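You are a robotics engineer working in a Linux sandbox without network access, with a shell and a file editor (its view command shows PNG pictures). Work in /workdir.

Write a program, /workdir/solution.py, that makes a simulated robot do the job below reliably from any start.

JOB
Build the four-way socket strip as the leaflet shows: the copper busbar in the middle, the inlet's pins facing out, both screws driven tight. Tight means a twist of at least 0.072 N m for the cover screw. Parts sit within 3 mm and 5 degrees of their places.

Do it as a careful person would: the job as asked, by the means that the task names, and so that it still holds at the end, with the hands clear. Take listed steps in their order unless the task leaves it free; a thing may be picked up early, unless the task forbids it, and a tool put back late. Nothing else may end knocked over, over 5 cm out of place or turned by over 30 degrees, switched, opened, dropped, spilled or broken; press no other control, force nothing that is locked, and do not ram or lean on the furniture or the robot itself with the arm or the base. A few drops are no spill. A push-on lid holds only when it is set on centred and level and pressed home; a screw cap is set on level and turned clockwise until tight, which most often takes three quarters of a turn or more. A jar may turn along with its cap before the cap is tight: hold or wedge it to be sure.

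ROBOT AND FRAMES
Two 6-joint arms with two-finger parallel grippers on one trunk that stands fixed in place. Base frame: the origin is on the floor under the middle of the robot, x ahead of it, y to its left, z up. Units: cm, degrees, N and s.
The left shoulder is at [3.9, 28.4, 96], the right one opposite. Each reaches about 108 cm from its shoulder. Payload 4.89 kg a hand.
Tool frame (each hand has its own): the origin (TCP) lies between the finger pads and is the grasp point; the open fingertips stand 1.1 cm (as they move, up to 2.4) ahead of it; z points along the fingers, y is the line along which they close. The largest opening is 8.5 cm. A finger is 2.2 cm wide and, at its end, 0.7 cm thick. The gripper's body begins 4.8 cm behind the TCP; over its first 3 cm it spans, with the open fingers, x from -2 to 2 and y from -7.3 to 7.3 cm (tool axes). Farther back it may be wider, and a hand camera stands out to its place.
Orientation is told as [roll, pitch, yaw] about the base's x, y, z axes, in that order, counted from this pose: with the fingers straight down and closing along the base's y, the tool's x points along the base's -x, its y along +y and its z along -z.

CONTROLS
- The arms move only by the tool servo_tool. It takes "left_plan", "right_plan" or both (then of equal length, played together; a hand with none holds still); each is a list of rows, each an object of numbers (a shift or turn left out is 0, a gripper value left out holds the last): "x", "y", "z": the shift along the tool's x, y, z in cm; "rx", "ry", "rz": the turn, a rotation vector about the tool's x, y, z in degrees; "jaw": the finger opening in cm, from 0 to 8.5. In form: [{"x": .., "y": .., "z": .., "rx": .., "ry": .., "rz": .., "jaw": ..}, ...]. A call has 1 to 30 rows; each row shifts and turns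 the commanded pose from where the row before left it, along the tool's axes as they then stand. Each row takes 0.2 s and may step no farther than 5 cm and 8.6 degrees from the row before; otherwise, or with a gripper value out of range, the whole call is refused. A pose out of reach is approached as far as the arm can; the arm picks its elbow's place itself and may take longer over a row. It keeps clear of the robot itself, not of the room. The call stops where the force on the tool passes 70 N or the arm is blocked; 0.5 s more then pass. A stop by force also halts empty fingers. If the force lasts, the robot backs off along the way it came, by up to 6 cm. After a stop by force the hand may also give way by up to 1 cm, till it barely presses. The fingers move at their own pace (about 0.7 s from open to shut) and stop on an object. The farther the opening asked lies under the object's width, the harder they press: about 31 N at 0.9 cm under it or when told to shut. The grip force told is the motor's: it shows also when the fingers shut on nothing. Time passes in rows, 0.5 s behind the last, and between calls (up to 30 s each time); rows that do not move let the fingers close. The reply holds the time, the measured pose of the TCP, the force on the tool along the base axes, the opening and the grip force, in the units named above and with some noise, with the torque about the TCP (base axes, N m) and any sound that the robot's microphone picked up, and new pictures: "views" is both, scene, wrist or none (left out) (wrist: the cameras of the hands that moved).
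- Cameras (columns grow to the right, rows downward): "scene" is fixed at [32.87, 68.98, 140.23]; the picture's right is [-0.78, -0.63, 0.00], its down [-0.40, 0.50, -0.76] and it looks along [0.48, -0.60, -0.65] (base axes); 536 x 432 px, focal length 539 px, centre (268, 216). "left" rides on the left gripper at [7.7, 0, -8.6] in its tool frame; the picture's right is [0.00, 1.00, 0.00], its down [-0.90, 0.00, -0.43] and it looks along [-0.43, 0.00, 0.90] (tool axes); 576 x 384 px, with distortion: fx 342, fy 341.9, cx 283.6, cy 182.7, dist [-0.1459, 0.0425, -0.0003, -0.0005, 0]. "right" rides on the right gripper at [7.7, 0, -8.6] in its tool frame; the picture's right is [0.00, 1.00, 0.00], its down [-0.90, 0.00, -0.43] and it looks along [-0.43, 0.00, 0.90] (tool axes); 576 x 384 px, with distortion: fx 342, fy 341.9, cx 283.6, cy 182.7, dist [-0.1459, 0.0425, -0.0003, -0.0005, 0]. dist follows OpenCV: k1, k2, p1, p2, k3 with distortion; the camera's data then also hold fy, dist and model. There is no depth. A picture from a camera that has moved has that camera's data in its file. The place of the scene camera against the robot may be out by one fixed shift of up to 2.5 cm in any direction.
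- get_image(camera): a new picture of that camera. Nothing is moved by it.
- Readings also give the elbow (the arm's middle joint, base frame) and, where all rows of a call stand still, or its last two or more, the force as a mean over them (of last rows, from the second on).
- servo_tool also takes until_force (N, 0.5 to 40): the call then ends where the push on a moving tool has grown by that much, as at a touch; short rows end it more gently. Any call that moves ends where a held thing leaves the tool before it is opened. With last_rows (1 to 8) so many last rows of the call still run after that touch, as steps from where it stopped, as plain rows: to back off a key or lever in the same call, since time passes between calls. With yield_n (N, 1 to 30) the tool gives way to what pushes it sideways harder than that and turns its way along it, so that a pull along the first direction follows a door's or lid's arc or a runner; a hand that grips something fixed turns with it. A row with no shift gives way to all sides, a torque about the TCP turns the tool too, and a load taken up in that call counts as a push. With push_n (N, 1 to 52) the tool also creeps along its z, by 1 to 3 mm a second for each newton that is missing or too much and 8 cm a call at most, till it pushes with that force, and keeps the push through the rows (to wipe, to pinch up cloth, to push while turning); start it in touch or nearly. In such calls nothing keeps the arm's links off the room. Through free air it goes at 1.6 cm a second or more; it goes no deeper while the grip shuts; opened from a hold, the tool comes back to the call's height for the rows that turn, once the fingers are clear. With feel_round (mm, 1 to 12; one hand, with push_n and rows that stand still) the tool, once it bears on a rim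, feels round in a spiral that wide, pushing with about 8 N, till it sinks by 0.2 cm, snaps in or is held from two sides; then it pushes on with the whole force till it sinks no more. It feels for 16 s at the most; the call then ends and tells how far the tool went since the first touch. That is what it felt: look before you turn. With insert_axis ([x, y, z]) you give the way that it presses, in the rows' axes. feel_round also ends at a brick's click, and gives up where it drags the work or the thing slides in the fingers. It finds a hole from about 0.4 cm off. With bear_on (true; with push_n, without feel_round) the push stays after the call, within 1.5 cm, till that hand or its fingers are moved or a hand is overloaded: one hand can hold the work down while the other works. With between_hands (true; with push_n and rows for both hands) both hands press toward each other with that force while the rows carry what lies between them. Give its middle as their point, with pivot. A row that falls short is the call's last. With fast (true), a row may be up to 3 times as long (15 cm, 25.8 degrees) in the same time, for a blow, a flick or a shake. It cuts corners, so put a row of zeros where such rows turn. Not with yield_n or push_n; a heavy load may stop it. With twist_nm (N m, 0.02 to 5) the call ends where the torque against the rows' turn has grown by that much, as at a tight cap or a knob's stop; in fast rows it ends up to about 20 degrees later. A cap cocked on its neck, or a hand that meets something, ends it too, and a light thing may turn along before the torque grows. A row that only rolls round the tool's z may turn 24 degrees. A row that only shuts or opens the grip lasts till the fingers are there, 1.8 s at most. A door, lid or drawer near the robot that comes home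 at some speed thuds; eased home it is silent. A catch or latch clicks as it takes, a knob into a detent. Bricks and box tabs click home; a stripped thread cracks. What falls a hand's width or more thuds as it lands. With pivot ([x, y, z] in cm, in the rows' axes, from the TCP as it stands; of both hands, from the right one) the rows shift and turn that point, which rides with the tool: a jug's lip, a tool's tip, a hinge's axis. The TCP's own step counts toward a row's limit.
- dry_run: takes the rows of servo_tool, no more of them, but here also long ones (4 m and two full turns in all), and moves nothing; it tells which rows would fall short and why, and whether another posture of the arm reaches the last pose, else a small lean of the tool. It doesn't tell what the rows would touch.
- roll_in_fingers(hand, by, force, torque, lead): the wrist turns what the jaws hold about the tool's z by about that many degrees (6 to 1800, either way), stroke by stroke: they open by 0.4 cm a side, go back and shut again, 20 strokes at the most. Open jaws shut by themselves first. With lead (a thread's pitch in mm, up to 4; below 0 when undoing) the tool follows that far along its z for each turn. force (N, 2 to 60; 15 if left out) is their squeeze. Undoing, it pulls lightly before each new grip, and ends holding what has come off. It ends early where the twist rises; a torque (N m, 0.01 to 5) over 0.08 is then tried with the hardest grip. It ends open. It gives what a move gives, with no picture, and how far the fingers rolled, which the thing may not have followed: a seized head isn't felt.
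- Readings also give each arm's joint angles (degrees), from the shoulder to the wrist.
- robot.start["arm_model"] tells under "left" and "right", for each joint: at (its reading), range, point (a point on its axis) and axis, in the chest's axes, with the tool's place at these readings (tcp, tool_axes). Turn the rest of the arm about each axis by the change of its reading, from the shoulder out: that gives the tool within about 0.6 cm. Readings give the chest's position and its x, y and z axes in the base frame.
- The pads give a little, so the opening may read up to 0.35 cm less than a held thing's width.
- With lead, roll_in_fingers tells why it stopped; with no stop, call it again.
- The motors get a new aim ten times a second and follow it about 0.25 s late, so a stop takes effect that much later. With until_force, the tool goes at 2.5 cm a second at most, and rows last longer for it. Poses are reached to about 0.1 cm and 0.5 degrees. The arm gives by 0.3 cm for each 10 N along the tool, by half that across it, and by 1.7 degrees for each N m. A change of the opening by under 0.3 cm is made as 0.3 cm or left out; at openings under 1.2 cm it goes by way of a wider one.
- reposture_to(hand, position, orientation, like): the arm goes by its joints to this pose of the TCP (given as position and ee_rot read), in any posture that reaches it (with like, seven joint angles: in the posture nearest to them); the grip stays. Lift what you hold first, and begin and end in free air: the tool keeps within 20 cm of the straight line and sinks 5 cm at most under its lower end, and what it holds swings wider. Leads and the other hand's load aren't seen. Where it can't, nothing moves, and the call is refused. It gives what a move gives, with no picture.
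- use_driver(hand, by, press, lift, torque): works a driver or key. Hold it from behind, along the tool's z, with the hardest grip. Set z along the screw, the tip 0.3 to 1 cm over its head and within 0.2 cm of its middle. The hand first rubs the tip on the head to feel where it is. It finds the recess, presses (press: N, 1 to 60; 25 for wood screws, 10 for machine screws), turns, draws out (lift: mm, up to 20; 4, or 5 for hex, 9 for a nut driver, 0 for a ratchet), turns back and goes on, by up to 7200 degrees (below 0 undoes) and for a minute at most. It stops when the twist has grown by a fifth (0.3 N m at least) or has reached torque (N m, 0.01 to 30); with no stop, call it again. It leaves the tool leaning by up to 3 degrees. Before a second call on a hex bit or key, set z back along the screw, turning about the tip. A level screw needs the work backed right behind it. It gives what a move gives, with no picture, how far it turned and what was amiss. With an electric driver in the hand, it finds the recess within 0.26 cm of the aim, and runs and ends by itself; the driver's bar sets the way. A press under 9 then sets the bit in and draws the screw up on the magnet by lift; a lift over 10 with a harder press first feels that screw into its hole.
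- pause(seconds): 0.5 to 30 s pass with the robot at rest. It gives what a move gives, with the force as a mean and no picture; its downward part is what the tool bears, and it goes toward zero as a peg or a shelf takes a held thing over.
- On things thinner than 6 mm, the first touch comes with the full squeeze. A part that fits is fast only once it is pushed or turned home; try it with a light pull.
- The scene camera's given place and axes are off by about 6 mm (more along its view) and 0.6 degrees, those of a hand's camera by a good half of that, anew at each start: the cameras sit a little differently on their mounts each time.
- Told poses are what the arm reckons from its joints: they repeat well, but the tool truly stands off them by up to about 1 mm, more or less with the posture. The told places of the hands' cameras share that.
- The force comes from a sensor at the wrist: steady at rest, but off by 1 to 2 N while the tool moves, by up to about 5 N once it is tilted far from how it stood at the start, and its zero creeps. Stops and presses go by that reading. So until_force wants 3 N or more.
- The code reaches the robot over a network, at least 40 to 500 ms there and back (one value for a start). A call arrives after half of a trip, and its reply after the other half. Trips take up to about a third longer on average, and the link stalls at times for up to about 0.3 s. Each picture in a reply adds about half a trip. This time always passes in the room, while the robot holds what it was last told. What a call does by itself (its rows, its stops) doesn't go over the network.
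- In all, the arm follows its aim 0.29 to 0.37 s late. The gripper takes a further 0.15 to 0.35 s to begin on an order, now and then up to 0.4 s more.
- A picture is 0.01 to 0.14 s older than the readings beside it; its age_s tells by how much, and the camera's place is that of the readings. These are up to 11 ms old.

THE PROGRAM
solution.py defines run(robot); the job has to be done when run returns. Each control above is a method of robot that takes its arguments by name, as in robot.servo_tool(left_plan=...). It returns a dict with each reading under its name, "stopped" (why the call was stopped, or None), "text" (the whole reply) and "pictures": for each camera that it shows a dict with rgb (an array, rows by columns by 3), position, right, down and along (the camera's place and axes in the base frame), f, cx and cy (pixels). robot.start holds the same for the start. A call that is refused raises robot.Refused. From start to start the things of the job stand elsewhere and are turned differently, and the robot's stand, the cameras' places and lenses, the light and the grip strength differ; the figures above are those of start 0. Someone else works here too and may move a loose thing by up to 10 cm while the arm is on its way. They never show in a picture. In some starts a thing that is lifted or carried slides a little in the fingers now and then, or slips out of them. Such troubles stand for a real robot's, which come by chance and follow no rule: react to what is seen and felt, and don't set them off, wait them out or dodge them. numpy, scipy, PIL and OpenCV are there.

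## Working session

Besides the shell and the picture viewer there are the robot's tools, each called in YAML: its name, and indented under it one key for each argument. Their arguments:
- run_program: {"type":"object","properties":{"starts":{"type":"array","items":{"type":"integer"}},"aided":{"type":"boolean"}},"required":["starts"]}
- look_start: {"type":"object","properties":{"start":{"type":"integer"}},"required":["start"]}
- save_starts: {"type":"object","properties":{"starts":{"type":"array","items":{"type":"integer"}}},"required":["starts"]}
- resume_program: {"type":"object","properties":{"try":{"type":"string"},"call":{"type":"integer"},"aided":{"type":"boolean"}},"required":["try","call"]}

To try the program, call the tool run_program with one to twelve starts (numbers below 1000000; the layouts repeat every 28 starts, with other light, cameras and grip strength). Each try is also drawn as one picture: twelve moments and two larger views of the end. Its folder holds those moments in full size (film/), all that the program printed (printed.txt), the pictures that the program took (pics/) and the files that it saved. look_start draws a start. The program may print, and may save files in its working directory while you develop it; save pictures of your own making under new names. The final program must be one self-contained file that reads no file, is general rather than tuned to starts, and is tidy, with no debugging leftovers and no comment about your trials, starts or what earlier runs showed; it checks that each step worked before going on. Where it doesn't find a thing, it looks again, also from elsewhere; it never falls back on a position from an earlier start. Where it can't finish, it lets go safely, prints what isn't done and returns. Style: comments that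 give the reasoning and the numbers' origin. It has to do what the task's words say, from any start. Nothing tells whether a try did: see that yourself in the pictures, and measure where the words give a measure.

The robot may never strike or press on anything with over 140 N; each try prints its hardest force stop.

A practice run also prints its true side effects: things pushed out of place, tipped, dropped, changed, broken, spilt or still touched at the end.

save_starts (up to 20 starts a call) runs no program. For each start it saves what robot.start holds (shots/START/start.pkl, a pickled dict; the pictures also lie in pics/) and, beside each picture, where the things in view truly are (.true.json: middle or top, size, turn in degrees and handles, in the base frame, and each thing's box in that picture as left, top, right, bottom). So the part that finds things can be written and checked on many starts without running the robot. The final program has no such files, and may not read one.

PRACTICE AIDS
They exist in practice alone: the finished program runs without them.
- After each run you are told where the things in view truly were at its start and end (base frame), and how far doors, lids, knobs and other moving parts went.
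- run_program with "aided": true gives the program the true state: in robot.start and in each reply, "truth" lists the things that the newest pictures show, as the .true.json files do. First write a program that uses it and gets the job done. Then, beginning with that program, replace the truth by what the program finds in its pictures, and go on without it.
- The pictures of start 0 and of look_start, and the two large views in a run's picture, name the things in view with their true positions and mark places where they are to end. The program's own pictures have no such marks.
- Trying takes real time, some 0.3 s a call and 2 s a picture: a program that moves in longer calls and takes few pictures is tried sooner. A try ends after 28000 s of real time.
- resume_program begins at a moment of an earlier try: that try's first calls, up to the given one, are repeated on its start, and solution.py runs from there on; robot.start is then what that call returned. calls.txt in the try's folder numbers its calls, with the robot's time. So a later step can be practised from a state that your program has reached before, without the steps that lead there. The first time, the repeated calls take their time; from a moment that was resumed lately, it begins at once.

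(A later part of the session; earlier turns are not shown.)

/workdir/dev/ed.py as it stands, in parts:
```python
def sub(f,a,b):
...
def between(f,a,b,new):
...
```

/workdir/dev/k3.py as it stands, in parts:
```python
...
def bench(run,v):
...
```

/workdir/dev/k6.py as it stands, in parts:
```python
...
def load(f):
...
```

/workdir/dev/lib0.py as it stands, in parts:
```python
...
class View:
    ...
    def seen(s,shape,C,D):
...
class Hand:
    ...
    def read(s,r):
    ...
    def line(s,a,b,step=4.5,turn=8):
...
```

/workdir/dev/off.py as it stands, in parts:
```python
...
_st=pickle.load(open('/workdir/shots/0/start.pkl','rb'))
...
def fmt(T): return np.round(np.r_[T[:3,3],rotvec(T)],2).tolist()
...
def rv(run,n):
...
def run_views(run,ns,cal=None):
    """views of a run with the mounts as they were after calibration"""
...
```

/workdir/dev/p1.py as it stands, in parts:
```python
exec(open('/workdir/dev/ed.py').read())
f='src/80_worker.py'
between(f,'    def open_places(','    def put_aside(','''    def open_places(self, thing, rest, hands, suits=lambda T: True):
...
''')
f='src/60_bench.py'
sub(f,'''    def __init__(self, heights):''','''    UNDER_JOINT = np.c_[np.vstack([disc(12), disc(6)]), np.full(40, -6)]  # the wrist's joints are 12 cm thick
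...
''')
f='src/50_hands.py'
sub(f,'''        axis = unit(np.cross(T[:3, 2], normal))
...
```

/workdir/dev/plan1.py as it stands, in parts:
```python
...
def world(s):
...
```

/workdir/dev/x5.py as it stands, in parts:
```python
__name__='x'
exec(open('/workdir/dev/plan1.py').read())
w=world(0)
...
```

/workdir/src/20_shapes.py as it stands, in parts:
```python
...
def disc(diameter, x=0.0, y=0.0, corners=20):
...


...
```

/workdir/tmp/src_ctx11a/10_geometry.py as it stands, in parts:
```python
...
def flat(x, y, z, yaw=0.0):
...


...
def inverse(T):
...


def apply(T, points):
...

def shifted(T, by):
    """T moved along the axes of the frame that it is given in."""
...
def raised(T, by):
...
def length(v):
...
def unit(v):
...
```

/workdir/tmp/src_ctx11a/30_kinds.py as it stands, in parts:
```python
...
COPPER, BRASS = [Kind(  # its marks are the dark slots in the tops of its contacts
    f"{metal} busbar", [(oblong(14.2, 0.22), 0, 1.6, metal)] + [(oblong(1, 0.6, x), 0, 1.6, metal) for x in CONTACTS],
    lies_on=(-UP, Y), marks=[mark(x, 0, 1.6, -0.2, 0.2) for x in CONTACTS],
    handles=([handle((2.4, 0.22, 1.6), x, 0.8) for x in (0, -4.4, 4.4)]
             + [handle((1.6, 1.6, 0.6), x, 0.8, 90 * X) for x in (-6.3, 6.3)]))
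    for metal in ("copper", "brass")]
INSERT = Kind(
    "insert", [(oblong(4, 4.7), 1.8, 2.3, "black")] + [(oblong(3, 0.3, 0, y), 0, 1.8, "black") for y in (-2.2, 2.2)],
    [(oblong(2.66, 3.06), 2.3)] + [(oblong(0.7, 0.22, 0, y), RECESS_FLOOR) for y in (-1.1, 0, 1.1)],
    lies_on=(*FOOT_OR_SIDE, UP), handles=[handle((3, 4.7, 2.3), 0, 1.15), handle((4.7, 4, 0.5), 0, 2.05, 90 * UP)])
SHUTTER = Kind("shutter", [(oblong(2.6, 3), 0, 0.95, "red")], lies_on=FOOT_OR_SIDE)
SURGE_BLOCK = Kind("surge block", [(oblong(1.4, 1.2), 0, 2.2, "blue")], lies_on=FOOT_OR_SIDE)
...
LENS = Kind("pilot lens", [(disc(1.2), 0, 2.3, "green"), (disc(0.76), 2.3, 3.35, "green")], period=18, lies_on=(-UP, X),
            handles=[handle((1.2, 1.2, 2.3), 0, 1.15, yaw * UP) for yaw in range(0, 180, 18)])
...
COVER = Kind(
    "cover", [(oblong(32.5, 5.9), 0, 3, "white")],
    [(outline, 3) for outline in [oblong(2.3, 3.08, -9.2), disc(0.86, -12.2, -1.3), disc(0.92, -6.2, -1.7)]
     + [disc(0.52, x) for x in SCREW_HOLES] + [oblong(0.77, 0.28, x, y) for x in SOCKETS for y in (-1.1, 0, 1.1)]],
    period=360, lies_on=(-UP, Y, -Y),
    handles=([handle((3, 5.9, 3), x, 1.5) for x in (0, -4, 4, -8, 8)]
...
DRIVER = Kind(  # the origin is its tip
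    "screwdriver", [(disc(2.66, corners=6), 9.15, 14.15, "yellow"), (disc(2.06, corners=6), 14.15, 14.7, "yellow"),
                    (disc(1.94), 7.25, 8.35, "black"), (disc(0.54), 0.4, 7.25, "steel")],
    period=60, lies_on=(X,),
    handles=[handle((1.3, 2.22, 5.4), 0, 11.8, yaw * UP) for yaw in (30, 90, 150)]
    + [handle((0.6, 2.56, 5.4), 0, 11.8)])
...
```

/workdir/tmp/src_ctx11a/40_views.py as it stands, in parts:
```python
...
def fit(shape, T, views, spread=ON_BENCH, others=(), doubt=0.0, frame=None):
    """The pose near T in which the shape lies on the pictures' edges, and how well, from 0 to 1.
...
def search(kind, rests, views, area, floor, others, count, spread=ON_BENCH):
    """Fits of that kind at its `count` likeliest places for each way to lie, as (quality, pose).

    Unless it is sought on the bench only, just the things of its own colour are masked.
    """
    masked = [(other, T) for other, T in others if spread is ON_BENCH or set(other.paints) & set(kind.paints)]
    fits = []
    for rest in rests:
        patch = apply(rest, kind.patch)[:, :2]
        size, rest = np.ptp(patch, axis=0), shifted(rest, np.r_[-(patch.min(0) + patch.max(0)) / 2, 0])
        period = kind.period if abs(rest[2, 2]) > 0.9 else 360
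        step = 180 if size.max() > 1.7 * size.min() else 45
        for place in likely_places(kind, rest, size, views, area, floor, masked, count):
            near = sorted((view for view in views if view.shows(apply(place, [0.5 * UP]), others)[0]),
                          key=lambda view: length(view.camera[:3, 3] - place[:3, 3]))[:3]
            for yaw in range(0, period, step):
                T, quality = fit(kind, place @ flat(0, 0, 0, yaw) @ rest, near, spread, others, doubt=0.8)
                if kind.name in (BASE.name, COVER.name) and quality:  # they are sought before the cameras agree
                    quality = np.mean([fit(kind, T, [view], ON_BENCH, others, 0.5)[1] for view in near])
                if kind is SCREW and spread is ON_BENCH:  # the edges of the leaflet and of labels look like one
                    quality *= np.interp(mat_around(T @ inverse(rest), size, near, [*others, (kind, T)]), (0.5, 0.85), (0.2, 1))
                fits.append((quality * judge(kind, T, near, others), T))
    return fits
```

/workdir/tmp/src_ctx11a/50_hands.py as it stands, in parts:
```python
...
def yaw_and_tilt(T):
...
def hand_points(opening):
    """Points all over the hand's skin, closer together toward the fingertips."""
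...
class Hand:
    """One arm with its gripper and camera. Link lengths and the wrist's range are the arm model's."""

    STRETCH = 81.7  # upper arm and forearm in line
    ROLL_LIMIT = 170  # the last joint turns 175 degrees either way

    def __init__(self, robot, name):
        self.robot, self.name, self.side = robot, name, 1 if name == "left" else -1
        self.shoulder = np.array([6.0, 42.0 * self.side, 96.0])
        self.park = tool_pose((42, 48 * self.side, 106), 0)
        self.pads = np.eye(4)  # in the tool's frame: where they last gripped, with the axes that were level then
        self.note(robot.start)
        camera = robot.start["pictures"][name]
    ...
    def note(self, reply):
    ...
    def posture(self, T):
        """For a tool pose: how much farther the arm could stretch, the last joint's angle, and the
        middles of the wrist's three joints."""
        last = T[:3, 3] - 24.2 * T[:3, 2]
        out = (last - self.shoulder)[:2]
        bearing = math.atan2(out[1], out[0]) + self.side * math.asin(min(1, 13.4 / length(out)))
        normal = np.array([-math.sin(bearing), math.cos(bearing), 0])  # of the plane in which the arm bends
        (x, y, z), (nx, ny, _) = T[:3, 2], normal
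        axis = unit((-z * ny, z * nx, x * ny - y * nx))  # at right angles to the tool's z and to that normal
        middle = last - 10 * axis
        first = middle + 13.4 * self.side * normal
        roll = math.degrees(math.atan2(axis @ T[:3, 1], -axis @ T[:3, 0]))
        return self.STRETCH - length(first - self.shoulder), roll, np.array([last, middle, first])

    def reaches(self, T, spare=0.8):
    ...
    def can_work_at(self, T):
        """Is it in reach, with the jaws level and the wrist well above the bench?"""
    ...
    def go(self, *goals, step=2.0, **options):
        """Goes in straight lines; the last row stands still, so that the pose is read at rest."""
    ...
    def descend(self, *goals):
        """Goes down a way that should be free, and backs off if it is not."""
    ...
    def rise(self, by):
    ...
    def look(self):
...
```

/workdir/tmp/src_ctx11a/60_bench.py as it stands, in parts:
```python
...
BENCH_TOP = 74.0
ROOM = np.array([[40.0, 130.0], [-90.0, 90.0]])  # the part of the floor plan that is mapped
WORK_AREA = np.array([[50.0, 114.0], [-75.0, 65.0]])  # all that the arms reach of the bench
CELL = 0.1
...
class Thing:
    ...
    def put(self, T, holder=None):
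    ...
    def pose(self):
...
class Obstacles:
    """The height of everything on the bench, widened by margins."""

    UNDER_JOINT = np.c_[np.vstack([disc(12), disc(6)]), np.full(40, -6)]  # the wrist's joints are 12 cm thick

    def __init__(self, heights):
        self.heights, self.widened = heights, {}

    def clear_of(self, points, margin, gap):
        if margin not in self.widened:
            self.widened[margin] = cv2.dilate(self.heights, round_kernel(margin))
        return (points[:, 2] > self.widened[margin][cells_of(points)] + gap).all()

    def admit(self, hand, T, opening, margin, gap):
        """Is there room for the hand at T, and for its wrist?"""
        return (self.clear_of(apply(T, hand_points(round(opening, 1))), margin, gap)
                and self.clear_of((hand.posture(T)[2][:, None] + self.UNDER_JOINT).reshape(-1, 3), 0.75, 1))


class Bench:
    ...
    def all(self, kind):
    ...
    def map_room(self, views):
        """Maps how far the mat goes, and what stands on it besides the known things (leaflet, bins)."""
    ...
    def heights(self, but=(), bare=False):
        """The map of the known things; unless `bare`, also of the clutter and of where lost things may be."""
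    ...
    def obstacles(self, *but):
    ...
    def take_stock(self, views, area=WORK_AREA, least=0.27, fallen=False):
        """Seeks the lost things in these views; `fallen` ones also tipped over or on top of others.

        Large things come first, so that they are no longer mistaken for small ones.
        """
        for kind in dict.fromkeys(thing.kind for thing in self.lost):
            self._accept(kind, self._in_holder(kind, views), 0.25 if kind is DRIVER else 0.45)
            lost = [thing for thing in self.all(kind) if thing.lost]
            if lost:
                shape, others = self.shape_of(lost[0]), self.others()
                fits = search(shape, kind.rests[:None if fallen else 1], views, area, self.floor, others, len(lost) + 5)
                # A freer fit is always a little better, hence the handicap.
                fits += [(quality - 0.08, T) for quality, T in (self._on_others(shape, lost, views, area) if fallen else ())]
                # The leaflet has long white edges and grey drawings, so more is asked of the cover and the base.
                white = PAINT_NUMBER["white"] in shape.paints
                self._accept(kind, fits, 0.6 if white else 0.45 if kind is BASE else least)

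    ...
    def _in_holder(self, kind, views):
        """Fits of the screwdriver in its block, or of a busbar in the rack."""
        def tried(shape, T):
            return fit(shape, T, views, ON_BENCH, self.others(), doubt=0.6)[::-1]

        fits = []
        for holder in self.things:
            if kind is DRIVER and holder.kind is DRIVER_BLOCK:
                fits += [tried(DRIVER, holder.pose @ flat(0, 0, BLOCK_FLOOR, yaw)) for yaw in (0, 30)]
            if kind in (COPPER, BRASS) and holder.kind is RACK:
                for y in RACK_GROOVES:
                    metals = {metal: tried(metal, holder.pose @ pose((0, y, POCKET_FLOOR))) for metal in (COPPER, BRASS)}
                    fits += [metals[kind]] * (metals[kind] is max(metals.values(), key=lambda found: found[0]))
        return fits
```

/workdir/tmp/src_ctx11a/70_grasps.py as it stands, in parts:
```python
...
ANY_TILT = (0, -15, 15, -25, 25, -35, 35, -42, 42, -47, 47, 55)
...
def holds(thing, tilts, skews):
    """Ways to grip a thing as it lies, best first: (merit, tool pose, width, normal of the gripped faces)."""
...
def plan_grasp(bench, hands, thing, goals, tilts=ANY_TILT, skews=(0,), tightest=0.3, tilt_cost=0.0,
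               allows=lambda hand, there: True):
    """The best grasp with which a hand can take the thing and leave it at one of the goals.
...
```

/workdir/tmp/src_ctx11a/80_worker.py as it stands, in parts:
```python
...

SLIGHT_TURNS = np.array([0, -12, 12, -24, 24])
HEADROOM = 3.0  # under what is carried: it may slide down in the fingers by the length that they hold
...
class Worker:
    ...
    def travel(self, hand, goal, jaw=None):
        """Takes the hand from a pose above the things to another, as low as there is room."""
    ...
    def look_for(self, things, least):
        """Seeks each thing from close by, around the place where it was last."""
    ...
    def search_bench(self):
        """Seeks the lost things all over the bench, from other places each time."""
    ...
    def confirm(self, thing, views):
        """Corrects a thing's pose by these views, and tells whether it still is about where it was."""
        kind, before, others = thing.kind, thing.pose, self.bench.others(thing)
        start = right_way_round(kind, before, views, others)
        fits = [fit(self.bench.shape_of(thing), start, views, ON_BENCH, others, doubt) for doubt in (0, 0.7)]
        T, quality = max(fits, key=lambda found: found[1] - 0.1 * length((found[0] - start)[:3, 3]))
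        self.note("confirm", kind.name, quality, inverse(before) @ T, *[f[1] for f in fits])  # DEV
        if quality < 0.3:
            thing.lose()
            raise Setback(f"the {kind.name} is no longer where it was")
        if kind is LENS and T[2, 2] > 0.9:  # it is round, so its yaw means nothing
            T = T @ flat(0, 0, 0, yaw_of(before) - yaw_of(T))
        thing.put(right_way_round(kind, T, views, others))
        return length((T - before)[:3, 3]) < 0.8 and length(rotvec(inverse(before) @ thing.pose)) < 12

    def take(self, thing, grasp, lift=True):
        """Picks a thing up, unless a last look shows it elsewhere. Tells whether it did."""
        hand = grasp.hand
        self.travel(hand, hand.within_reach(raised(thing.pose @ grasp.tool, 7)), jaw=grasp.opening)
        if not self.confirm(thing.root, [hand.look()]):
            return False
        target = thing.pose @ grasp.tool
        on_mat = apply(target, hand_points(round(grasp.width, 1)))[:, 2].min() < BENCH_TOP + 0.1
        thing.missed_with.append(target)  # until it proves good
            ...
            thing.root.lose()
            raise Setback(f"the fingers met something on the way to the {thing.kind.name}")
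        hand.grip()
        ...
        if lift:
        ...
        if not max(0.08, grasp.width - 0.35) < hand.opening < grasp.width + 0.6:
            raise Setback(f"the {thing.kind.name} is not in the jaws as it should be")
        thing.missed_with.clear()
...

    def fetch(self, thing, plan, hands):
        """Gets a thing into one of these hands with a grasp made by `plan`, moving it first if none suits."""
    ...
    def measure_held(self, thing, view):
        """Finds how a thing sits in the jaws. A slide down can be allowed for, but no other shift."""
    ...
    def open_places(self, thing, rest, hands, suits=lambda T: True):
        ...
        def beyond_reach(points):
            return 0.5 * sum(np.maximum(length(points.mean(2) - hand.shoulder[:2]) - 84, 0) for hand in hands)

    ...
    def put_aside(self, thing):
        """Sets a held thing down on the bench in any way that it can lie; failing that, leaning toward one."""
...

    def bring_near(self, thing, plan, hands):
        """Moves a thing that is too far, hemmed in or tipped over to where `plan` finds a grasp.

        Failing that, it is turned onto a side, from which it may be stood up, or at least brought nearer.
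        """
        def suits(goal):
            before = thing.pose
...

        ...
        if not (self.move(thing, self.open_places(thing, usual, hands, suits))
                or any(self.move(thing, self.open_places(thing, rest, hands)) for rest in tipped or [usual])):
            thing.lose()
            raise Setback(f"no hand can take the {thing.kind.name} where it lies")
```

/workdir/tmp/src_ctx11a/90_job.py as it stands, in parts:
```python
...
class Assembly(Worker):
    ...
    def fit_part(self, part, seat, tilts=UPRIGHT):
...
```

View /workdir/tmp/a.png

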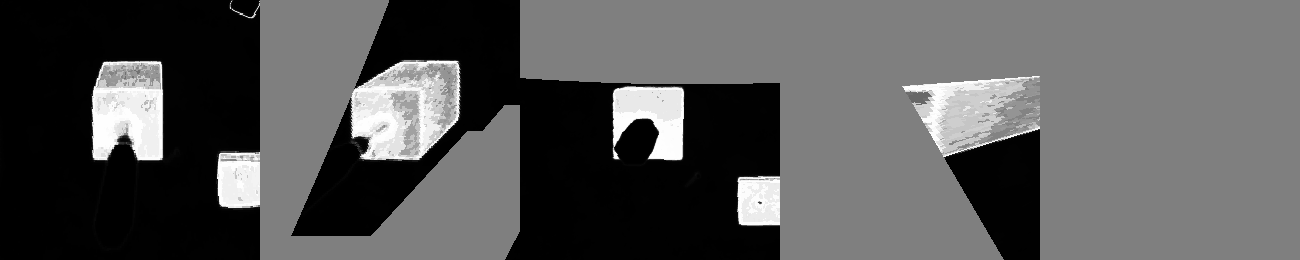

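```bash
cd /workdir && export OMP_NUM_THREADS=1 OPENBLAS_NUM_THREADS=1 && python3 - <<'E'
exec(open('/workdir/dev/ed.py').read())
sub('src/40_views.py','''            for yaw in range(0, period, step):
                T, quality = fit(kind, place @ flat(0, 0, 0, yaw) @ rest, near, spread, others, doubt=0.8)
''','''            for yaw, doubt in itertools.product(range(0, period, step), doubts):
                T, quality = fit(kind, place @ flat(0, 0, 0, yaw) @ rest, near, spread, others, doubt)
''')
sub('src/40_views.py','''        step = 180 if size.max() > 1.7 * size.min() else 45
''','''        step = 180 if size.max() > 1.7 * size.min() else 45
        doubts = (0.8, 2.5) if size.min() > 4.9 else (0.8,)  # what stands in a large thing makes its patch lopsided
''')
sub('src/60_bench.py','''for yaw in (0, 30)]''','''for yaw in (0, 20, 40)]''')
sub('src/60_bench.py','''0.25 if kind is DRIVER else 0.45)''','''0.2 if kind is DRIVER else 0.45)''')
E
cat > dev/k12.py <<'E'
exec(open('/workdir/dev/off.py').read())
class Rb: start=_st; Refused=KeyError
rs=[r.split('/')[-2] for r in sorted(glob.glob('/workdir/runs/0[345]*/v020.pkl'))]; seen={}
for r in rs:
    if 'calibrated left' in open(f'/workdir/runs/{r}/log.txt').read(): seen[r.split('start')[1]]=r
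for r in list(seen.values())[int(sys.argv[1])::2]:
    t0=time.time(); s=int(r.split('start')[1])
    if glob.glob(f'/workdir/runs/{r}/state*'): vs=run_views(r,range(1,21))
    else:
        vs=[rv(r,n) for n in range(1,21)]; M={v.hand.name:v.hand.mount for v in [rv(r,n) for n in range(21,29)]}
        for v in vs: v.hand.mount=M[v.hand.name]
    b=Bench(); b.map_room(vs[:8]); b.take_stock(vs)
    ref=pickle.load(open(f'/workdir/tmp/found{s%28}.pkl','rb'))
    off=[(t.kind.name,round(d,1),round(t.quality,2)) for t in b.things for d in [min(length(T[:2,3]-t.pose[:2,3]) for n,T in ref if n==t.kind.name)] if d>.45]
    w=min(b.things,key=lambda t:t.quality)
    print(r,f'{time.time()-t0:.0f}s',[t.kind.name for t in b.lost],off,'weakest',w.kind.name,round(w.quality,2),'driver',[round(t.quality,2) for t in b.things if t.kind is DRIVER],flush=True)
E
(python3 dev/k12.py 0 > tmp/k12a.txt 2>&1 &) ; python3 dev/k12.py 1 > tmp/k12b.txt 2>&1; sleep 20; cat tmp/k12a.txt tmp/k12b.txt | cut -c1-220
```

```text
Still running in the background as job /tmp/bash_jobs.1000/0f380da880ae (pid 15452).
```

```bash
cd /workdir && export OMP_NUM_THREADS=1 OPENBLAS_NUM_THREADS=1 && cat tmp/k12a.txt tmp/k12b.txt | cut -c1-220; cat > dev/k13.py <<'E'
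exec(open('/workdir/dev/off.py').read())
for s in range(28):
    L=[(round(min(length(T[:2,3]-(6,y)) for y in (42,-42))),n[:5]) for n,T in pickle.load(open(f'/workdir/tmp/found{s}.pkl','rb'))]
    r=np.load(f'/workdir/tmp/room{s}.npz'); c=r['clutter']>78; ys=np.flatnonzero(c[:900].any(0)); 
    row=lambda y: 40+.1*np.argmax(c[:,int((y+90)*10)]) if c[:,int((y+90)*10)].any() else None
    print(s,' '.join(f'{n}{d}' for d,n in sorted(L)[::-1] if d>92),'| leaflet x',[row(y) and round(row(y)) for y in (-40,-25,-10,5,20)],'mat to',round(40+.1*np.flatnonzero(r['on_mat'].any(1)).max()))
E
python3 dev/k13.py
```

```text
Traceback (most recent call last):
  File "/workdir/dev/k12.py", line 11, in <module>
    for v in vs: v.hand.mount=M[v.hand.name]
                              ~^^^^^^^^^^^^^
KeyError: 'left'
040_start50 75s [] [] weakest copper busbar 0.41 driver [np.float64(0.59)]
041_start58 76s [] [] weakest screw block 0.43 driver [np.float64(0.48)]
041_start63 72s [] [] weakest screw 0.49 driver [np.float64(0.53)]
041_start66 67s [] [] weakest rocker 0.4 driver [np.float64(0.53)]
041_start72 71s [] [] weakest rocker 0.39 driver [np.float64(0.52)]
041_start82 69s [] [('screw block', np.float64(0.6), np.float64(0.36))] weakest screw block 0.36 driver [np.float64(0.41)]
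050_start10 68s [] [] weakest cutout 0.49 driver [np.float64(0.54)]
050_start20 67s [] [] weakest insert 0.47 driver [np.float64(0.55)]
050_start26 70s [] [] weakest screw block 0.42 driver [np.float64(0.48)]
0 shutt100 screw96 screw95 | leaflet x [114, 126, 100, 100, 100] mat to 124
1 coppe98 screw93 screw93 | leaflet x [121, 104, 104, 104, 126] mat to 124
2 coppe100 cover97 inser93 | leaflet x [125, None, 106, 106, 108] mat to 129
3 shutt95 | leaflet x [126, 100, 101, 102, 126] mat to 124
4  | leaflet x [126, 96, 98, 100, 126] mat to 124
5 pilot99 inser95 | leaflet x [120, 105, 104, 102, 126] mat to 124
6 screw99 cover97 screw94 screw94 screw94 | leaflet x [None, 108, 108, 109, None] mat to 129
7 rocke94 | leaflet x [120, 102, 100, 100, 126] mat to 124
8 screw99 inser96 cover95 | leaflet x [120, None, 106, 108, 110] mat to 129
9 shutt94 | leaflet x [120, 106, 98, 97, 126] mat to 124
10 inser99 screw98 screw95 screw95 | leaflet x [None, 106, 105, 105, None] mat to 129
11 shutt102 | leaflet x [110, 126, 97, 100, 102] mat to 124
12  | leaflet x [121, 102, 100, 99, 126] mat to 124
13 surge99 inser96 screw95 screw94 | leaflet x [120, 103, 103, 103, 126] mat to 124
14 cover94 | leaflet x [120, 104, 104, 106, 127] mat to 125
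15 screw96 screw95 | leaflet x [120, 126, 100, 100, 112] mat to 124
16 inser100 | leaflet x [120, 104, 102, 101, 126] mat to 124
17 coppe104 screw99 screw95 rocke94 inser94 | leaflet x [None, 109, 108, 110, None] mat to 129
18 pilot94 | leaflet x [120, 100, 100, 102, 126] mat to 124
19 screw93 inser93 | leaflet x [122, 98, 100, 101, 126] mat to 124
20 screw103 inser102 screw101 cover97 screw93 | leaflet x [None, 114, 113, 112, None] mat to 129
21 screw98 shutt94 screw93 | leaflet x [126, 126, 104, 103, 103] mat to 124
22 coppe100 | leaflet x [120, 102, 102, 103, 126] mat to 124
23 screw94 screw94 pilot94 inser94 surge93 | leaflet x [126, 104, 104, 126, 126] mat to 124
24 inser98 screw97 | leaflet x [126, 107, 104, 104, 126] mat to 124
25  | leaflet x [120, 102, 101, 100, 126] mat to 124
26 shutt102 screw98 cover94 | leaflet x [116, 110, 107, 106, None] mat to 129
27 shutt100 shutt99 screw94 screw94 cover93 | leaflet x [None, 108, 106, 108, None] mat to 129
```

```bash
cd /workdir && grep -H "no longer where\|met something on the way\|not in the jaws" runs/0[345]*/log.txt | sed 's/runs.//; s/.log.txt:/ /; s/SETBACK the //; s/is no longer where it was/GONE/; s/is not in the jaws as it should be/MISS/; s/fingers met something on the way to the/MET/' | awk '{k=$1; $1="";$3="";$4=""; a[k]=a[k]" |"$0} END{for(k in a) print k a[k]}' | sort | cut -c1-170; cat tmp/k12b.txt | cut -c1-200
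```

```text
038_start34 | 3624s   MET cover
041_start58 | 790s   shutter MISS
041_start82 | 643s   shutter MISS
046_start20 | 325s   screw MISS
046_start8 | 183s   MET cover
051_start39 | 625s   shutter MISS
051_start42 | 651s   MET insert
051_start54 | 623s   shutter MISS
051_start56 | 1212s   rocker GONE
051_start62 | 658s   shutter MISS | 1488s   screw MISS
051_start73 | 452s   MET insert
040_start50 75s [] [] weakest copper busbar 0.41 driver [np.float64(0.59)]
041_start58 76s [] [] weakest screw block 0.43 driver [np.float64(0.48)]
041_start63 72s [] [] weakest screw 0.49 driver [np.float64(0.53)]
041_start66 67s [] [] weakest rocker 0.4 driver [np.float64(0.53)]
041_start72 71s [] [] weakest rocker 0.39 driver [np.float64(0.52)]
041_start82 69s [] [('screw block', np.float64(0.6), np.float64(0.36))] weakest screw block 0.36 driver [np.float64(0.41)]
050_start10 68s [] [] weakest cutout 0.49 driver [np.float64(0.54)]
050_start20 67s [] [] weakest insert 0.47 driver [np.float64(0.55)]
050_start26 70s [] [] weakest screw block 0.42 driver [np.float64(0.48)]
```

```bash
cd /workdir && export OMP_NUM_THREADS=1 OPENBLAS_NUM_THREADS=1 && grep -n "leant" -B8 -A4 runs/051_start54/log.txt | cut -c1-230 | head -40; cat dev/ed.py; python3 - <<'E'
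import pickle
st=pickle.load(open('/workdir/shots/0/start.pkl','rb')); import json; print(json.dumps(st['arm_model']['right'])[:1500])
E
```

```text
83-560s c209 p59 confirm base 0.69 [-0.03 0.01 -0.00 | -0.0 0.0 -0.0] 0.69 0.69
84-564s c211 p59 settled [-0.03 0.01 -0.02 | 0.0 -0.1 0.1]
85-570s c212 p59 touch gap -0.01 [0.04 0.02 0.01 | 0.1 -0.1 0.1] [0.3, -0.5, 0.8]
86-587s c220 p62 confirm base 0.59 [0.03 -0.06 -0.00 | -0.0 0.0 0.2] 0.59 0.59
87-587s c220 p62 inspect insert 0.73 [0.00 0.02 -0.08 | -0.0 0.6 -0.2] True 0.73 0.73
88-587s c220 p62 === step 8
89-587s c220 p62 plan shutter None
90-587s c220 p62 move shutter right tool[-0.67, -1.17, 2.74] open 6.6 goal[72.6, -7.1, 76.7] yt[-0.0, -42.0] False
91:600s c222 p62    >> the right forearm leant on something, up to 16 N
92:601s c223 p62    >> the right forearm leant on something, up to 19 N
93-601s c223 p63 confirm shutter 0.62 [-0.05 0.00 -0.00 | 0.0 0.0 -0.3] 0.62 0.62
94:603s c224 p63    >> the right forearm leant on something, up to 76 N
95-603s c224 p63    >> hardest press of base, trunk or arm so far: 74 N
96-603s c224 p63    >> stopped in row 3 (right hand): the arm was blocked (forearm on something outside); the commanded pose is now the measured one
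97-603s c224 p63 SETBACK stopped in row 3 (right hand): the arm was blocked (forearm on something outside); the commanded pose is now the measured one
98:605s c225 p63    >> the right forearm leant on something, up to 14 N
99-605s c225 p63    >> hardest press of base, trunk or arm so far: 74 N
100-605s c225 p63 plan shutter None
101-605s c225 p63 move shutter right tool[-1.49, -0.86, 2.72] open 5.5 goal[72.5, -6.2, 76.7] yt[150.0, 42.0] False
102-613s c226 p63    >> hardest press of base, trunk or arm so far: 74 N
def sub(f,a,b):
    f='/workdir/'+f; s=open(f).read(); assert s.count(a)==1,(f,a,s.count(a)); open(f,'w').write(s.replace(a,b))
def between(f,a,b,new):
    f='/workdir/'+f; s=open(f).read(); assert s.count(a)==1,(f,a,s.count(a)); i=s.index(a); j=s.index(b,i+1) if b else len(s); open(f,'w').write(s[:i]+new+s[j:])
{"at": [11.88, 4.01, 0.0, 101.28, 105.28, 89.98, 11.88], "range": [[-170.0, 170.0], [-95.0, 112.0], [0.0, 0.0], [2.0, 164.0], [-66.0, 273.0], [-170.0, 170.0], [-175.0, 175.0]], "point": [[6.0, -42.0, 0.0], [3.16, -28.5, 0.0], [3.16, -28.5, 0.0], [8.76, -40.7, 42.4], [45.77, -32.92, 32.06], [43.15, -20.49, 32.06], [52.93, -18.43, 22.06]], "axis": [[0.0, 0.0, 1.0], [-0.2059, 0.9786, 0.0], [0.0, 0.0, 0.0], [-0.2059, 0.9786, 0.0], [0.2059, -0.9786, 0.0], [-0.9786, -0.2059, 0.0001], [-0.0001, 0.0004, -1.0]], "slides": [false, false, false, false, false, false, false], "tcp": [52.93, -18.42, 7.86], "tool_axes": [[-1.0, 0.0, 0.0001], [0.0, 1.0, 0.0004], [-0.0001, 0.0004, -1.0]]}
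```

```bash
cd /workdir && export OMP_NUM_THREADS=1 OPENBLAS_NUM_THREADS=1 && python3 - <<'E'
exec(open('/workdir/dev/ed.py').read())
sub('src/50_hands.py','''    STRETCH = 81.7  # upper arm and forearm in line
''','''    UPPER_ARM, FOREARM = 42.5, 39.2
''')
sub('src/50_hands.py','''        return self.STRETCH - length(first - self.shoulder), roll, np.array([last, middle, first])
''','''        return self.UPPER_ARM + self.FOREARM - length(first - self.shoulder), roll, np.array([last, middle, first])

    def links(self, T):
        """For a tool pose: points along the middle of the wrist and of the forearm, with the elbow up."""
        last, middle, first = self.posture(T)[2]
        back, span = unit(self.shoulder - first), length(self.shoulder - first)
        along = min(self.FOREARM, (self.FOREARM ** 2 + span ** 2 - self.UPPER_ARM ** 2) / (2 * span))
        elbow = first + along * back + math.sqrt(max(0, self.FOREARM ** 2 - along ** 2)) * unit(UP - back[2] * back)
        return np.vstack([last, np.linspace(middle, first, 3), np.linspace(first, elbow, 7)[1:]])
''')
sub('src/60_bench.py','''    UNDER_JOINT = np.c_[np.vstack([disc(12), disc(6)]), np.full(40, -6)]  # the wrist's joints are 12 cm thick
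''','''    UNDER_LINK = np.c_[np.vstack([disc(12), disc(6, corners=10), (0, 0)]), np.full(31, -6)]  # the arm is 12 cm thick
''')
sub('src/60_bench.py','''and for its wrist?''','''and for its arm?''')
sub('src/60_bench.py','''(hand.posture(T)[2][:, None] + self.UNDER_JOINT)''','''(hand.links(T)[:, None] + self.UNDER_LINK)''')
E
cat > dev/k14.py <<'E'
exec(open('/workdir/dev/k6.py').read().split("if __name__")[0])
w=load('/workdir/runs/051_start54/state08.pkl'); h=w.hands[1]
for t in w.bench.things:
    if t.kind in (SHUTTER,DRIVER,COVER): print(t.kind.name,fmt(t.pose))
v=rv('051_start54',63); print(fmt(v.tool),yaw_and_tilt(v.tool)); print(h.links(v.tool)); print(w.bench.obstacles().admit(h,v.tool,6.6,.3,.12))
print(h.links(Hand(Rb,'right').pose)[[0,1,3,-1]],_st['right_elbow'])
E
python3 dev/k14.py; cat tmp/k12b.txt | tail -n +10 | cut -c1-200
```

```text
cover [92.63, -6.74, 74.0, -0.0, -0.0, -94.63]
screwdriver [81.35, -42.8, 74.4, 0.0, 0.0, 124.89]
shutter [106.88, -31.05, 74.0, -0.0, -0.0, -66.91]
shutter [65.54, -36.22, 74.0, -0.0, 0.0, -66.45]
shutter [78.68, -30.45, 74.0, -0.0, 0.0, 65.31]
shutter [70.43, -21.33, 74.0, -0.0, 0.0, -67.69]
[105.65, -30.9, 84.08, 8.15, 137.61, -3.35] (-6.834344417311724, -42.20017370035374)
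[[ 89.52 -28.92 102.01]
 [ 82.08 -28.89  95.32]
 [ 82.06 -35.59  95.32]
 [ 82.03 -42.29  95.32]
 [ 76.01 -42.27  97.86]
 [ 70.   -42.24 100.4 ]
 [ 63.98 -42.22 102.94]
 [ 57.96 -42.2  105.49]
 [ 51.94 -42.18 108.03]
 [ 45.92 -42.15 110.57]]
False
[[ 52.93 -18.43 128.06]
 [ 43.14 -20.49 128.06]
 [ 45.9  -33.6  128.06]
 [  8.9  -41.39 138.4 ]] [8.8, -40.69, 138.42]
050_start8 69s [] [] weakest rocker 0.41 driver [np.float64(0.45)]
```

```bash
cd /workdir && export OMP_NUM_THREADS=1 OPENBLAS_NUM_THREADS=1 && (python3 dev/plan1.py 26 11 0 27 1 2 3 4 5 6 7 8 9 10 > tmp/p1.txt 2>&1 &) ; python3 dev/plan1.py 12 13 14 15 16 17 18 19 20 21 22 23 24 25 > tmp/p2.txt 2>&1; sleep 15; cat tmp/p1.txt tmp/p2.txt | cut -c1-200; cat tmp/k12b.txt | tail -n +11 | cut -c1-200
```

```text
26 22s (shr:r42s30>41) (bae:r0S>7) cov:r10 scr:r55 (scw:r15>33) scr:l55
11 26s (shr:r-35>45) cov:r0 scr:r55 (scw:r0>5) scr:r55 (sck:r-35S>10) (sck:r25S>8)
0 39s (shr:r35s30>42) (bae:l-0S>13) cov:l-0 (scw:r-15>42) scr:l55 (scw:l-25>35) scr:l55
27 22s cov:r10 (scw:r-0>32) scr:r55 (scw:r-0>26) scr:l55 (sck:r-35S>11) (sck:r25S>9)
1 23s (int:l0>21) cov:r-0 (scw:r-0>28) scr:l55 (scw:r-15s15>34) scr:r55
2 46s (cor:l-35s15>29) cov:r-20 (scw:r-0>26) scr:r55 (scw:r0>17) scr:r55
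3 18s cov:r-0 (scw:r-0>27) scr:r55 (scw:r-0>36) scr:r55
4 13s cov:r-0 (scw:r0>27) scr:r55 scr:r55
5 9s cov:r0 (scw:r-0>30) scr:r55 (scw:r-15>43) scr:r55
6 24s cov:r-20 (scw:r-15>35) scr:r55 (scw:r-35s30>31) scr:r55 (sck:r-35S>10) (sck:r25S>8)
7 17s cov:r0 (scw:r42>22) scr:l55 (scw:r0>31) scr:r55
8 14s cov:l-20 (scw:l-35s30>31) scr:r55 (scw:r47>23) scr:r55
9 12s cov:r0 scr:r55 (scw:r0s15>15) scr:r55
10 19s cov:r-0 (scw:r-25>17) scr:l55 scr:r55 (sck:r-35S>12) (sck:r25S>10)
12 20s cov:r0 (scw:r0>28) scr:l55 (scw:r-15>14) scr:r55
13 25s (suk:l-35>21) cov:r-0 (scw:r-0>30) scr:l55 (scw:r-25>18) scr:l55
14 22s cov:l20 (scw:r-15s45>14) scr:r55 (scw:r15>14) scr:r55
15 22s cov:r0 (scw:r-15>22) scr:r55 (scw:r35>38) scr:r55
16 32s cov:r-10 scr:r55 (scw:r15>19) scr:r55 (sck:r25S>10) (sck:r25S>10)
17 35s (cor:l-47s30>47) (int:l-15>28) cov:r0 (scw:r-42s15>44) scr:r55 scr:r55
18 10s cov:r0 scr:r55 (scw:r-0>8) scr:r55
19 20s cov:r-0 (scw:r0>28) scr:l55 (scw:r0>16) scr:r55 (sck:r25S>10) (sck:r25S>8)
20 33s (int:l-35>32) (shr:r0>27) (bae:l0S>17) (cor:r-35>11) cov:l0 (scw:r-35s45>38) scr:l55 (scw:r35>42) scr:l55 (sck:r-35S>7) (sck:r25S>5)
21 20s cov:r-0 (scw:r0>33) scr:l55 (scw:r-15>27) scr:r55
22 16s cov:r-0 scr:r55 (scw:r-0>14) scr:l55
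23 15s cov:r-0 (scw:r-0>26) scr:r55 (scw:r0>19) scr:r55 (sck:r-35S>19) (sck:r25S>19)
24 18s cov:r-0 (scw:l-15>29) scr:r55 scr:l55
25 17s cov:r-0 (scw:r-0>29) scr:r55 (scw:r0s30>34) scr:r55
051_start38 105s [] [] weakest rocker 0.36 driver [np.float64(0.43)]
051_start42 102s [] [] weakest screw 0.44 driver [np.float64(0.55)]
051_start54 111s [] [] weakest screwdriver 0.26 driver [np.float64(0.26)]
```

```bash
cd /workdir && export OMP_NUM_THREADS=1 OPENBLAS_NUM_THREADS=1 && python3 - <<'E'
exec(open('/workdir/dev/ed.py').read())
sub('src/60_bench.py','''WORK_AREA = np.array([[50.0, 114.0], [-75.0, 65.0]])  # all that the arms reach of the bench''','''WORK_AREA = np.array([[50.0, 118.0], [-75.0, 65.0]])  # all that the arms reach of the bench, and 10 cm more''')
sub('src/80_worker.py','''    def bring_near(self, thing, plan, hands):
        """Moves a thing that is too far, hemmed in or tipped over to where `plan` finds a grasp.

        Failing that, it is turned onto a side, from which it may be stood up, or at least brought nearer.
        """
''','''    def rakes(self, cover, thing):
        """Ways to hook the hollow cover's closed end over a thing, each with the pull that is free from there."""
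        hand = min(self.hands, key=lambda hand: length(hand.shoulder - thing.middle))
        out = (thing.middle - hand.shoulder)[:2]
        with_it, without_it = self.bench.obstacles(cover), self.bench.obstacles(cover, thing)
        for turn in (0, -15, 15, -30, 30, -45, 45):
            heading = flat(*thing.middle[:2], BENCH_TOP, math.degrees(math.atan2(out[1], out[0])) + turn)
            behind = apply(inverse(heading) @ thing.pose, thing.kind.hull)[:, 0].max() + 1
            hooks = [heading @ pose((behind, 0, height), 15 * Y) @ pose(-COVER.hull[:, 0].max() * X) for height in (0, 0.8, 1.5)]
            for hook in [hook for hook in hooks if with_it.clear_of(apply(hook, COVER.points), 0.3, 0)][:1]:
                pulls = [*itertools.takewhile(lambda pull: without_it.clear_of(apply(hook, COVER.points) + pull, 0.3, 0),
                                              -np.arange(2, length(out) - EASY_REACH)[:, None] * heading[:3, 0])]
                if len(pulls) > 3:
                    yield hook, pulls[-1]

    def rake_in(self, thing):
        """Draws a thing that is out of reach nearer with the cover; tells whether there is a way to."""
        cover = self.bench.all(COVER)[0]
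        rakes = [] if cover.holder or thing is cover else [*self.rakes(cover, thing)]
        if not rakes:
            return False
        hook, pull = max(rakes, key=lambda rake: min(length(rake[1]), 12))
        obstacles = self.bench.obstacles(cover, thing)

        def allows(hand, there):
            return all(obstacles.admit(hand, shifted(there, share * pull), 6, 0.75, 1) for share in (0, 0.33, 0.67, 1))

        hand = self.fetch(cover, lambda: plan_grasp(self.bench, self.hands, cover, [hook], allows=allows), self.hands).hand
        self.travel(hand, shifted(hook @ inverse(cover.local), 7 * UP + 3 * unit(pull)))
        self.measure_held(cover, hand.look())
        hooked = hook @ inverse(cover.local)
        hand.descend(raised(hooked, 4.5), hooked)
        self.note("hooked", inverse(hooked) @ hand.pose, hand.force, pull)  # DEV
        hand.go(shifted(hooked, pull), step=0.8)
        thing.put(shifted(thing.pose, pull))
        hand.rise(7)
        self.put_aside(cover)
        self.look_for([thing], 0.3)
        self.search_bench()
        return True

    def bring_near(self, thing, plan, hands):
        """Moves a thing that is too far, hemmed in or tipped over to where `plan` finds a grasp.

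        Failing that, it is turned onto a side, from which it may be stood up, or at least brought nearer.
        """
''')
sub('src/80_worker.py','''for rest in tipped or [usual])):
''','''for rest in tipped or [usual])
                or self.rake_in(thing)):
''')
sub('src/80_worker.py','''- 84, 0) for hand in hands)''','''- EASY_REACH, 0) for hand in hands)''')
sub('src/80_worker.py','''SLIGHT_TURNS =''','''EASY_REACH = 84  # from a shoulder, over the bench; upright fingers reach 90, and leaning ones 106
SLIGHT_TURNS =''')
E
cat > dev/k15.py <<'E'
exec(open('/workdir/dev/k6.py').read().split("if __name__")[0])
for r,x,y,yaw in (('051_start39',112.9,-25.6,-170),('051_start54',114,-30,-67)):
    w=load(f'/workdir/runs/{r}/state08.pkl'); cover=w.cover
    t=max(w.bench.all(SHUTTER),key=lambda t:t.middle[0]); t.put(flat(x,y,74,yaw))
    print(r,fmt(cover.pose))
    for hook,pull in w.rakes(cover,t):
        g=plan_grasp(w.bench,w.hands,cover,[hook]); print(fmt(hook),pull, g and (g.hand.name,fmt(g.tool),np.round(yaw_and_tilt(hook@inverse(g.held)))))
    H=w.bench.heights(); cv2.imwrite(f'/workdir/tmp/{r}.png',np.uint8(np.clip((H[::-1,::-1][:, 400:1600]-73.5)*40,0,255))[::2,::2])
cv2.imwrite('/workdir/tmp/a.png',np.hstack([cv2.imread(f'/workdir/tmp/051_start{k}.png') for k in (39,54)]))
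E
python3 dev/k15.py; grep -n "looked for" runs/051_start{39,54}/log.txt | cut -c1-200 | sed -n '1,2p;16,18p'
```

```text
051_start39 [86.25, -10.03, 74.0, -0.0, 0.0, 100.59]
[99.69, -27.63, 78.21, -1.14, 14.97, 8.67] [-19.77  -3.03  -0.  ] ('right', [-0.2, 0.0, 2.45, -0.0, 155.0, -0.0], array([  9., -10.]))
[99.95, -24.18, 78.21, 0.82, 14.98, -6.24] [-23.86   2.62  -0.  ] ('right', [-0.25, 0.0, 2.45, -0.0, 145.0, -0.0], array([ -6., -20.]))
[100.93, -30.86, 78.21, -3.11, 14.78, 23.59] [-19.23  -8.45  -0.  ] ('right', [-0.25, 0.0, 2.45, -0.0, 145.0, -0.0], array([ 24., -20.]))
[100.97, -20.95, 78.21, 2.79, 14.83, -21.16] [-22.36   8.71  -0.  ] ('right', [-8.2, 0.0, 2.45, -0.0, 155.0, -0.0], array([-21., -10.]))
051_start54 [92.63, -6.74, 74.0, -0.0, -0.0, -94.63]
[101.19, -31.42, 78.21, -0.83, 14.98, 6.3] [-15.9   -1.77  -0.  ] None
runs/051_start39/log.txt:94:642s c237 p66 looked for shutter 0.42 ('0.76', '[112.89 -25.74 74.00 | 0.0 -0.0 9.6]') []
runs/051_start39/log.txt:97:660s c243 p69 looked for shutter 0.42 ('0.68', '[112.89 -25.71 74.00 | 0.0 0.0 -168.4]') []
runs/051_start54/log.txt:130:662s c247 p70 looked for shutter 0.42 ('0.73', '[114.05 -30.29 74.00 | -0.0 0.0 116.8]') []
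runs/051_start54/log.txt:139:678s c253 p73 looked for shutter 0.42 ('0.69', '[114.02 -30.33 74.00 | -0.0 -0.0 -63.4]') []
runs/051_start54/log.txt:148:694s c259 p76 looked for shutter 0.42 ('0.74', '[114.03 -30.30 74.00 | -0.0 0.0 116.9]') []
```

View /workdir/tmp/a.png

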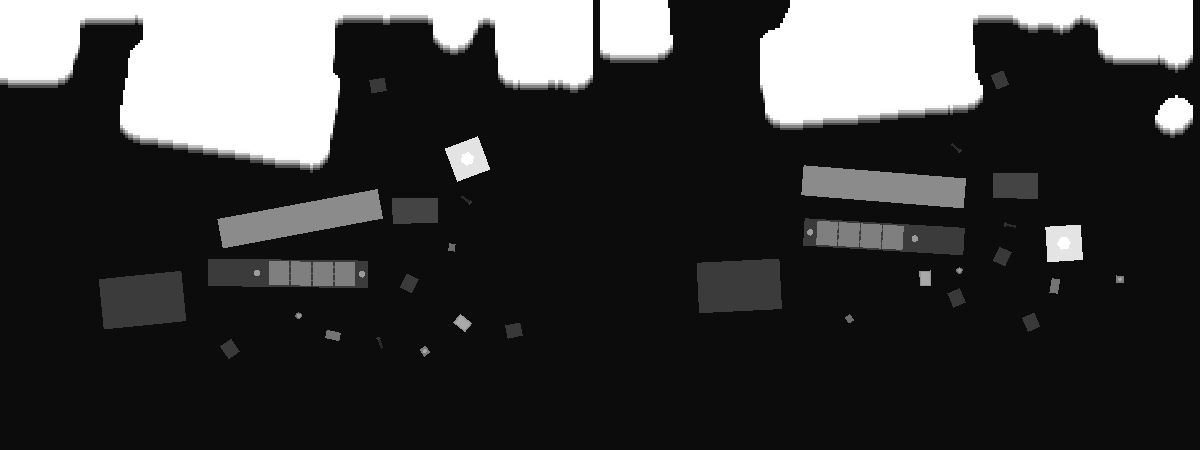

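```bash
cd /workdir && export OMP_NUM_THREADS=1 OPENBLAS_NUM_THREADS=1 && cat > dev/k15.py <<'E'
exec(open('/workdir/dev/k6.py').read().split("if __name__")[0])
for r,x,y,yaw in (('051_start54',114,-30,-67),):
    w=load(f'/workdir/runs/{r}/state08.pkl'); cover=w.cover; h=w.hands[1]
    t=max(w.bench.all(SHUTTER),key=lambda t:t.middle[0]); t.put(flat(x,y,74,yaw))
    (hook,pull),=w.rakes(cover,t); wi,wo=w.bench.obstacles(),w.bench.obstacles(cover); seen=set()
    for merit,tool,width,n in holds(cover,ANY_TILT,(0,)):
        there=hook@inverse(cover.pose)@tool; key=tuple(np.round([*yaw_and_tilt(tool),(inverse(cover.pose)@tool)[0,3]/4]))
        if h.reaches(tool) and h.can_work_at(there) and key not in seen:
            seen.add(key); print(key,np.round(yaw_and_tilt(there)),wi.admit(h,tool,width+.9,.3,.12),wo.admit(h,there,width+.55,.3,.12),wo.clear_of(apply(there,hand_points(6.5)),.3,.12))
E
python3 dev/k15.py | sed 's/np.float64//g' | head -30
```

```text
(no output)
```

```bash
cd /workdir && export OMP_NUM_THREADS=1 OPENBLAS_NUM_THREADS=1 && python3 - <<'E'
exec(open('/workdir/dev/ed.py').read())
between('src/80_worker.py','    def rakes(self, cover, thing):','    def bring_near(','''    def rakes(self, cover, thing):
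        """Ways to hook the hollow cover's closed end behind a thing, each with the pull that is free from there."""
        out = min(((thing.middle - hand.shoulder)[:2] for hand in self.hands), key=length)
        with_it, without_it = self.bench.obstacles(cover), self.bench.obstacles(cover, thing)
        for turn in (0, -15, 15, -30, 30, -45, 45):
            heading = flat(*thing.middle[:2], BENCH_TOP, math.degrees(math.atan2(out[1], out[0])) + turn)
            behind = apply(inverse(heading) @ thing.pose, thing.kind.hull)[:, 0].max() + 1
            for height in (0, 0.8, 1.5):  # the cover slopes by 15 degrees, so that only this end is low
                hook = heading @ pose((behind, 0, height), 15 * Y) @ pose(-COVER.hull[:, 0].max() * X)
                edges, pulls = apply(hook, COVER.points), -np.arange(2, length(out) - EASY_REACH)[:, None] * heading[:3, 0]
                pulls = [*itertools.takewhile(lambda pull: without_it.clear_of(edges + pull, 0.3, 0), pulls)]
                if len(pulls) > 3 and with_it.clear_of(edges, 0.3, 0):
                    yield hook, pulls[-1]
                    break

    def rake_in(self, thing):
        """Draws a thing that is out of reach nearer with the cover; tells whether there is a way to."""
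        cover = self.bench.all(COVER)[0]
        if cover.holder or thing is cover or not any(self.rakes(cover, thing)):
            return False
        obstacles = self.bench.obstacles(cover, thing)
        rakes = sorted(self.rakes(cover, thing), key=lambda rake: -min(length(rake[1]), 12))

        def plan():
            for hook, pull in rakes:
                grasp = plan_grasp(self.bench, self.hands, cover, [hook], allows=lambda hand, there: all(
                    obstacles.admit(hand, shifted(there, share * pull), 6, 0.3, 1) for share in (0.33, 0.67, 1)))
                if grasp:
                    return grasp
            return None

        hand, *_, hook = self.fetch(cover, plan, self.hands)
        pull = next(pull for goal, pull in rakes if goal is hook)
        self.travel(hand, shifted(hook @ inverse(cover.local), 7 * UP + 3 * unit(pull)))
        self.measure_held(cover, hand.look())
        hooked = hook @ inverse(cover.local)
        hand.descend(raised(hooked, 4.5), hooked)
        self.note("hooked", inverse(hooked) @ hand.pose, hand.force, pull)  # DEV
        hand.go(shifted(hooked, pull), step=0.8)
        thing.put(shifted(thing.pose, pull))
        hand.rise(7)
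        self.put_aside(cover)
        self.look_for([thing], 0.3)
        self.search_bench()
        return True

''')
E
cat > dev/plan2.py <<'E'
exec(open('/workdir/dev/plan1.py').read().split("if __name__")[0])
# a far thing is moved up to 10 cm farther out before its step
for s in map(int,sys.argv[1:]):
  for ang in (0,-35,35):
    w=world(s); t0=time.time(); rad=lambda t:min(length((t.middle-h.shoulder)[:2]) for h in w.hands)
    t=max((t for t in w.bench.things if t.kind in (SHUTTER,INSERT,SURGE_BLOCK,LENS,COPPER)),key=rad); h=min(w.hands,key=lambda h:length(t.middle-h.shoulder))
    u=flat(0,0,0,ang)[:3,:3]@unit((t.middle-h.shoulder)*(1,1,0)); O=w.bench.obstacles(t)
    d=max([d for d in np.arange(0,10.1,.5) if O.clear_of(apply(shifted(t.pose,d*u),t.kind.points),1.5,0)]+[0]); t.put(shifted(t.pose,d*u))
    w.measure_held=w.search_bench=lambda *a:None
    for h in w.hands:
        def go(*a,h=h,**k): h.pose=a[-1]
        h.descend=go; h.look=h.rise=lambda *a:None
    rk=w.rake_in
    def rake(t): r=rk(t); w.line.append(f'RAKE{r}'); return r
    w.rake_in=rake; r0=rad(t)
    try:
        for part,seat in w.seats.items():
            if part.kind is t.kind and part is not t: continue
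            if part is t: w.line=[]; w.fit_part(part,seat); break
            part.put(seat.pose,seat.holder)
    except Setback as e: w.line.append('!!'+str(e))
    print(s,ang,t.kind.name,f'r{r0:.0f} {time.time()-t0:.0f}s',' '.join(w.line),flush=True)
E
(timeout 560 python3 dev/plan2.py 26 0 16 10 5 > tmp/p1.txt 2>&1 &) ; timeout 560 python3 dev/plan2.py 11 27 20 24 13 17 > tmp/p2.txt 2>&1; sleep 5; cat tmp/p1.txt tmp/p2.txt | cut -c1-200
```

```text
26 0 shutter r112 288s (cor:l-42>50) (cor:r-42>33) RAKETrue
11 0 shutter r112 5s (cor:r-35>32) RAKETrue
11 -35 shutter r111 5s (cor:r-35>27) RAKETrue
11 35 shutter r106 3s (shr:r-47s15>47)
27 0 shutter r110 88s (cor:r15>14) (cor:r-35>41) RAKETrue
27 -35 shutter r109 179s (cor:r-15>14) (cor:r-25>33) RAKETrue (shr:r-35>46)
27 35 shutter r103 2s (shr:r-35>42)
20 0 insert r106 2s (int:l-47>36)
20 -35 insert r106 2s (int:l-42>35)
20 35 insert r111 6s (cor:l55>27) RAKETrue
24 0 insert r108 3s (int:l-47s60>53)
24 -35 insert r104 2s (int:l42s30>47)
24 35 insert r106 3s (int:l-47s45>54)
13 0 surge block r100 3s (suk:l-35>22)
13 -35 surge block r100 3s (suk:l-35>22)
13 35 surge block r101 3s (suk:l-35>22)
17 0 copper busbar r114 39s (cor:l55>11) RAKETrue (cor:l-0>48)
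17 -35 copper busbar r110 37s (cor:l55>10) RAKETrue (cor:l-0>44)
17 35 copper busbar r112 33s (cor:l55>20) RAKETrue (cor:l-0>52)
```

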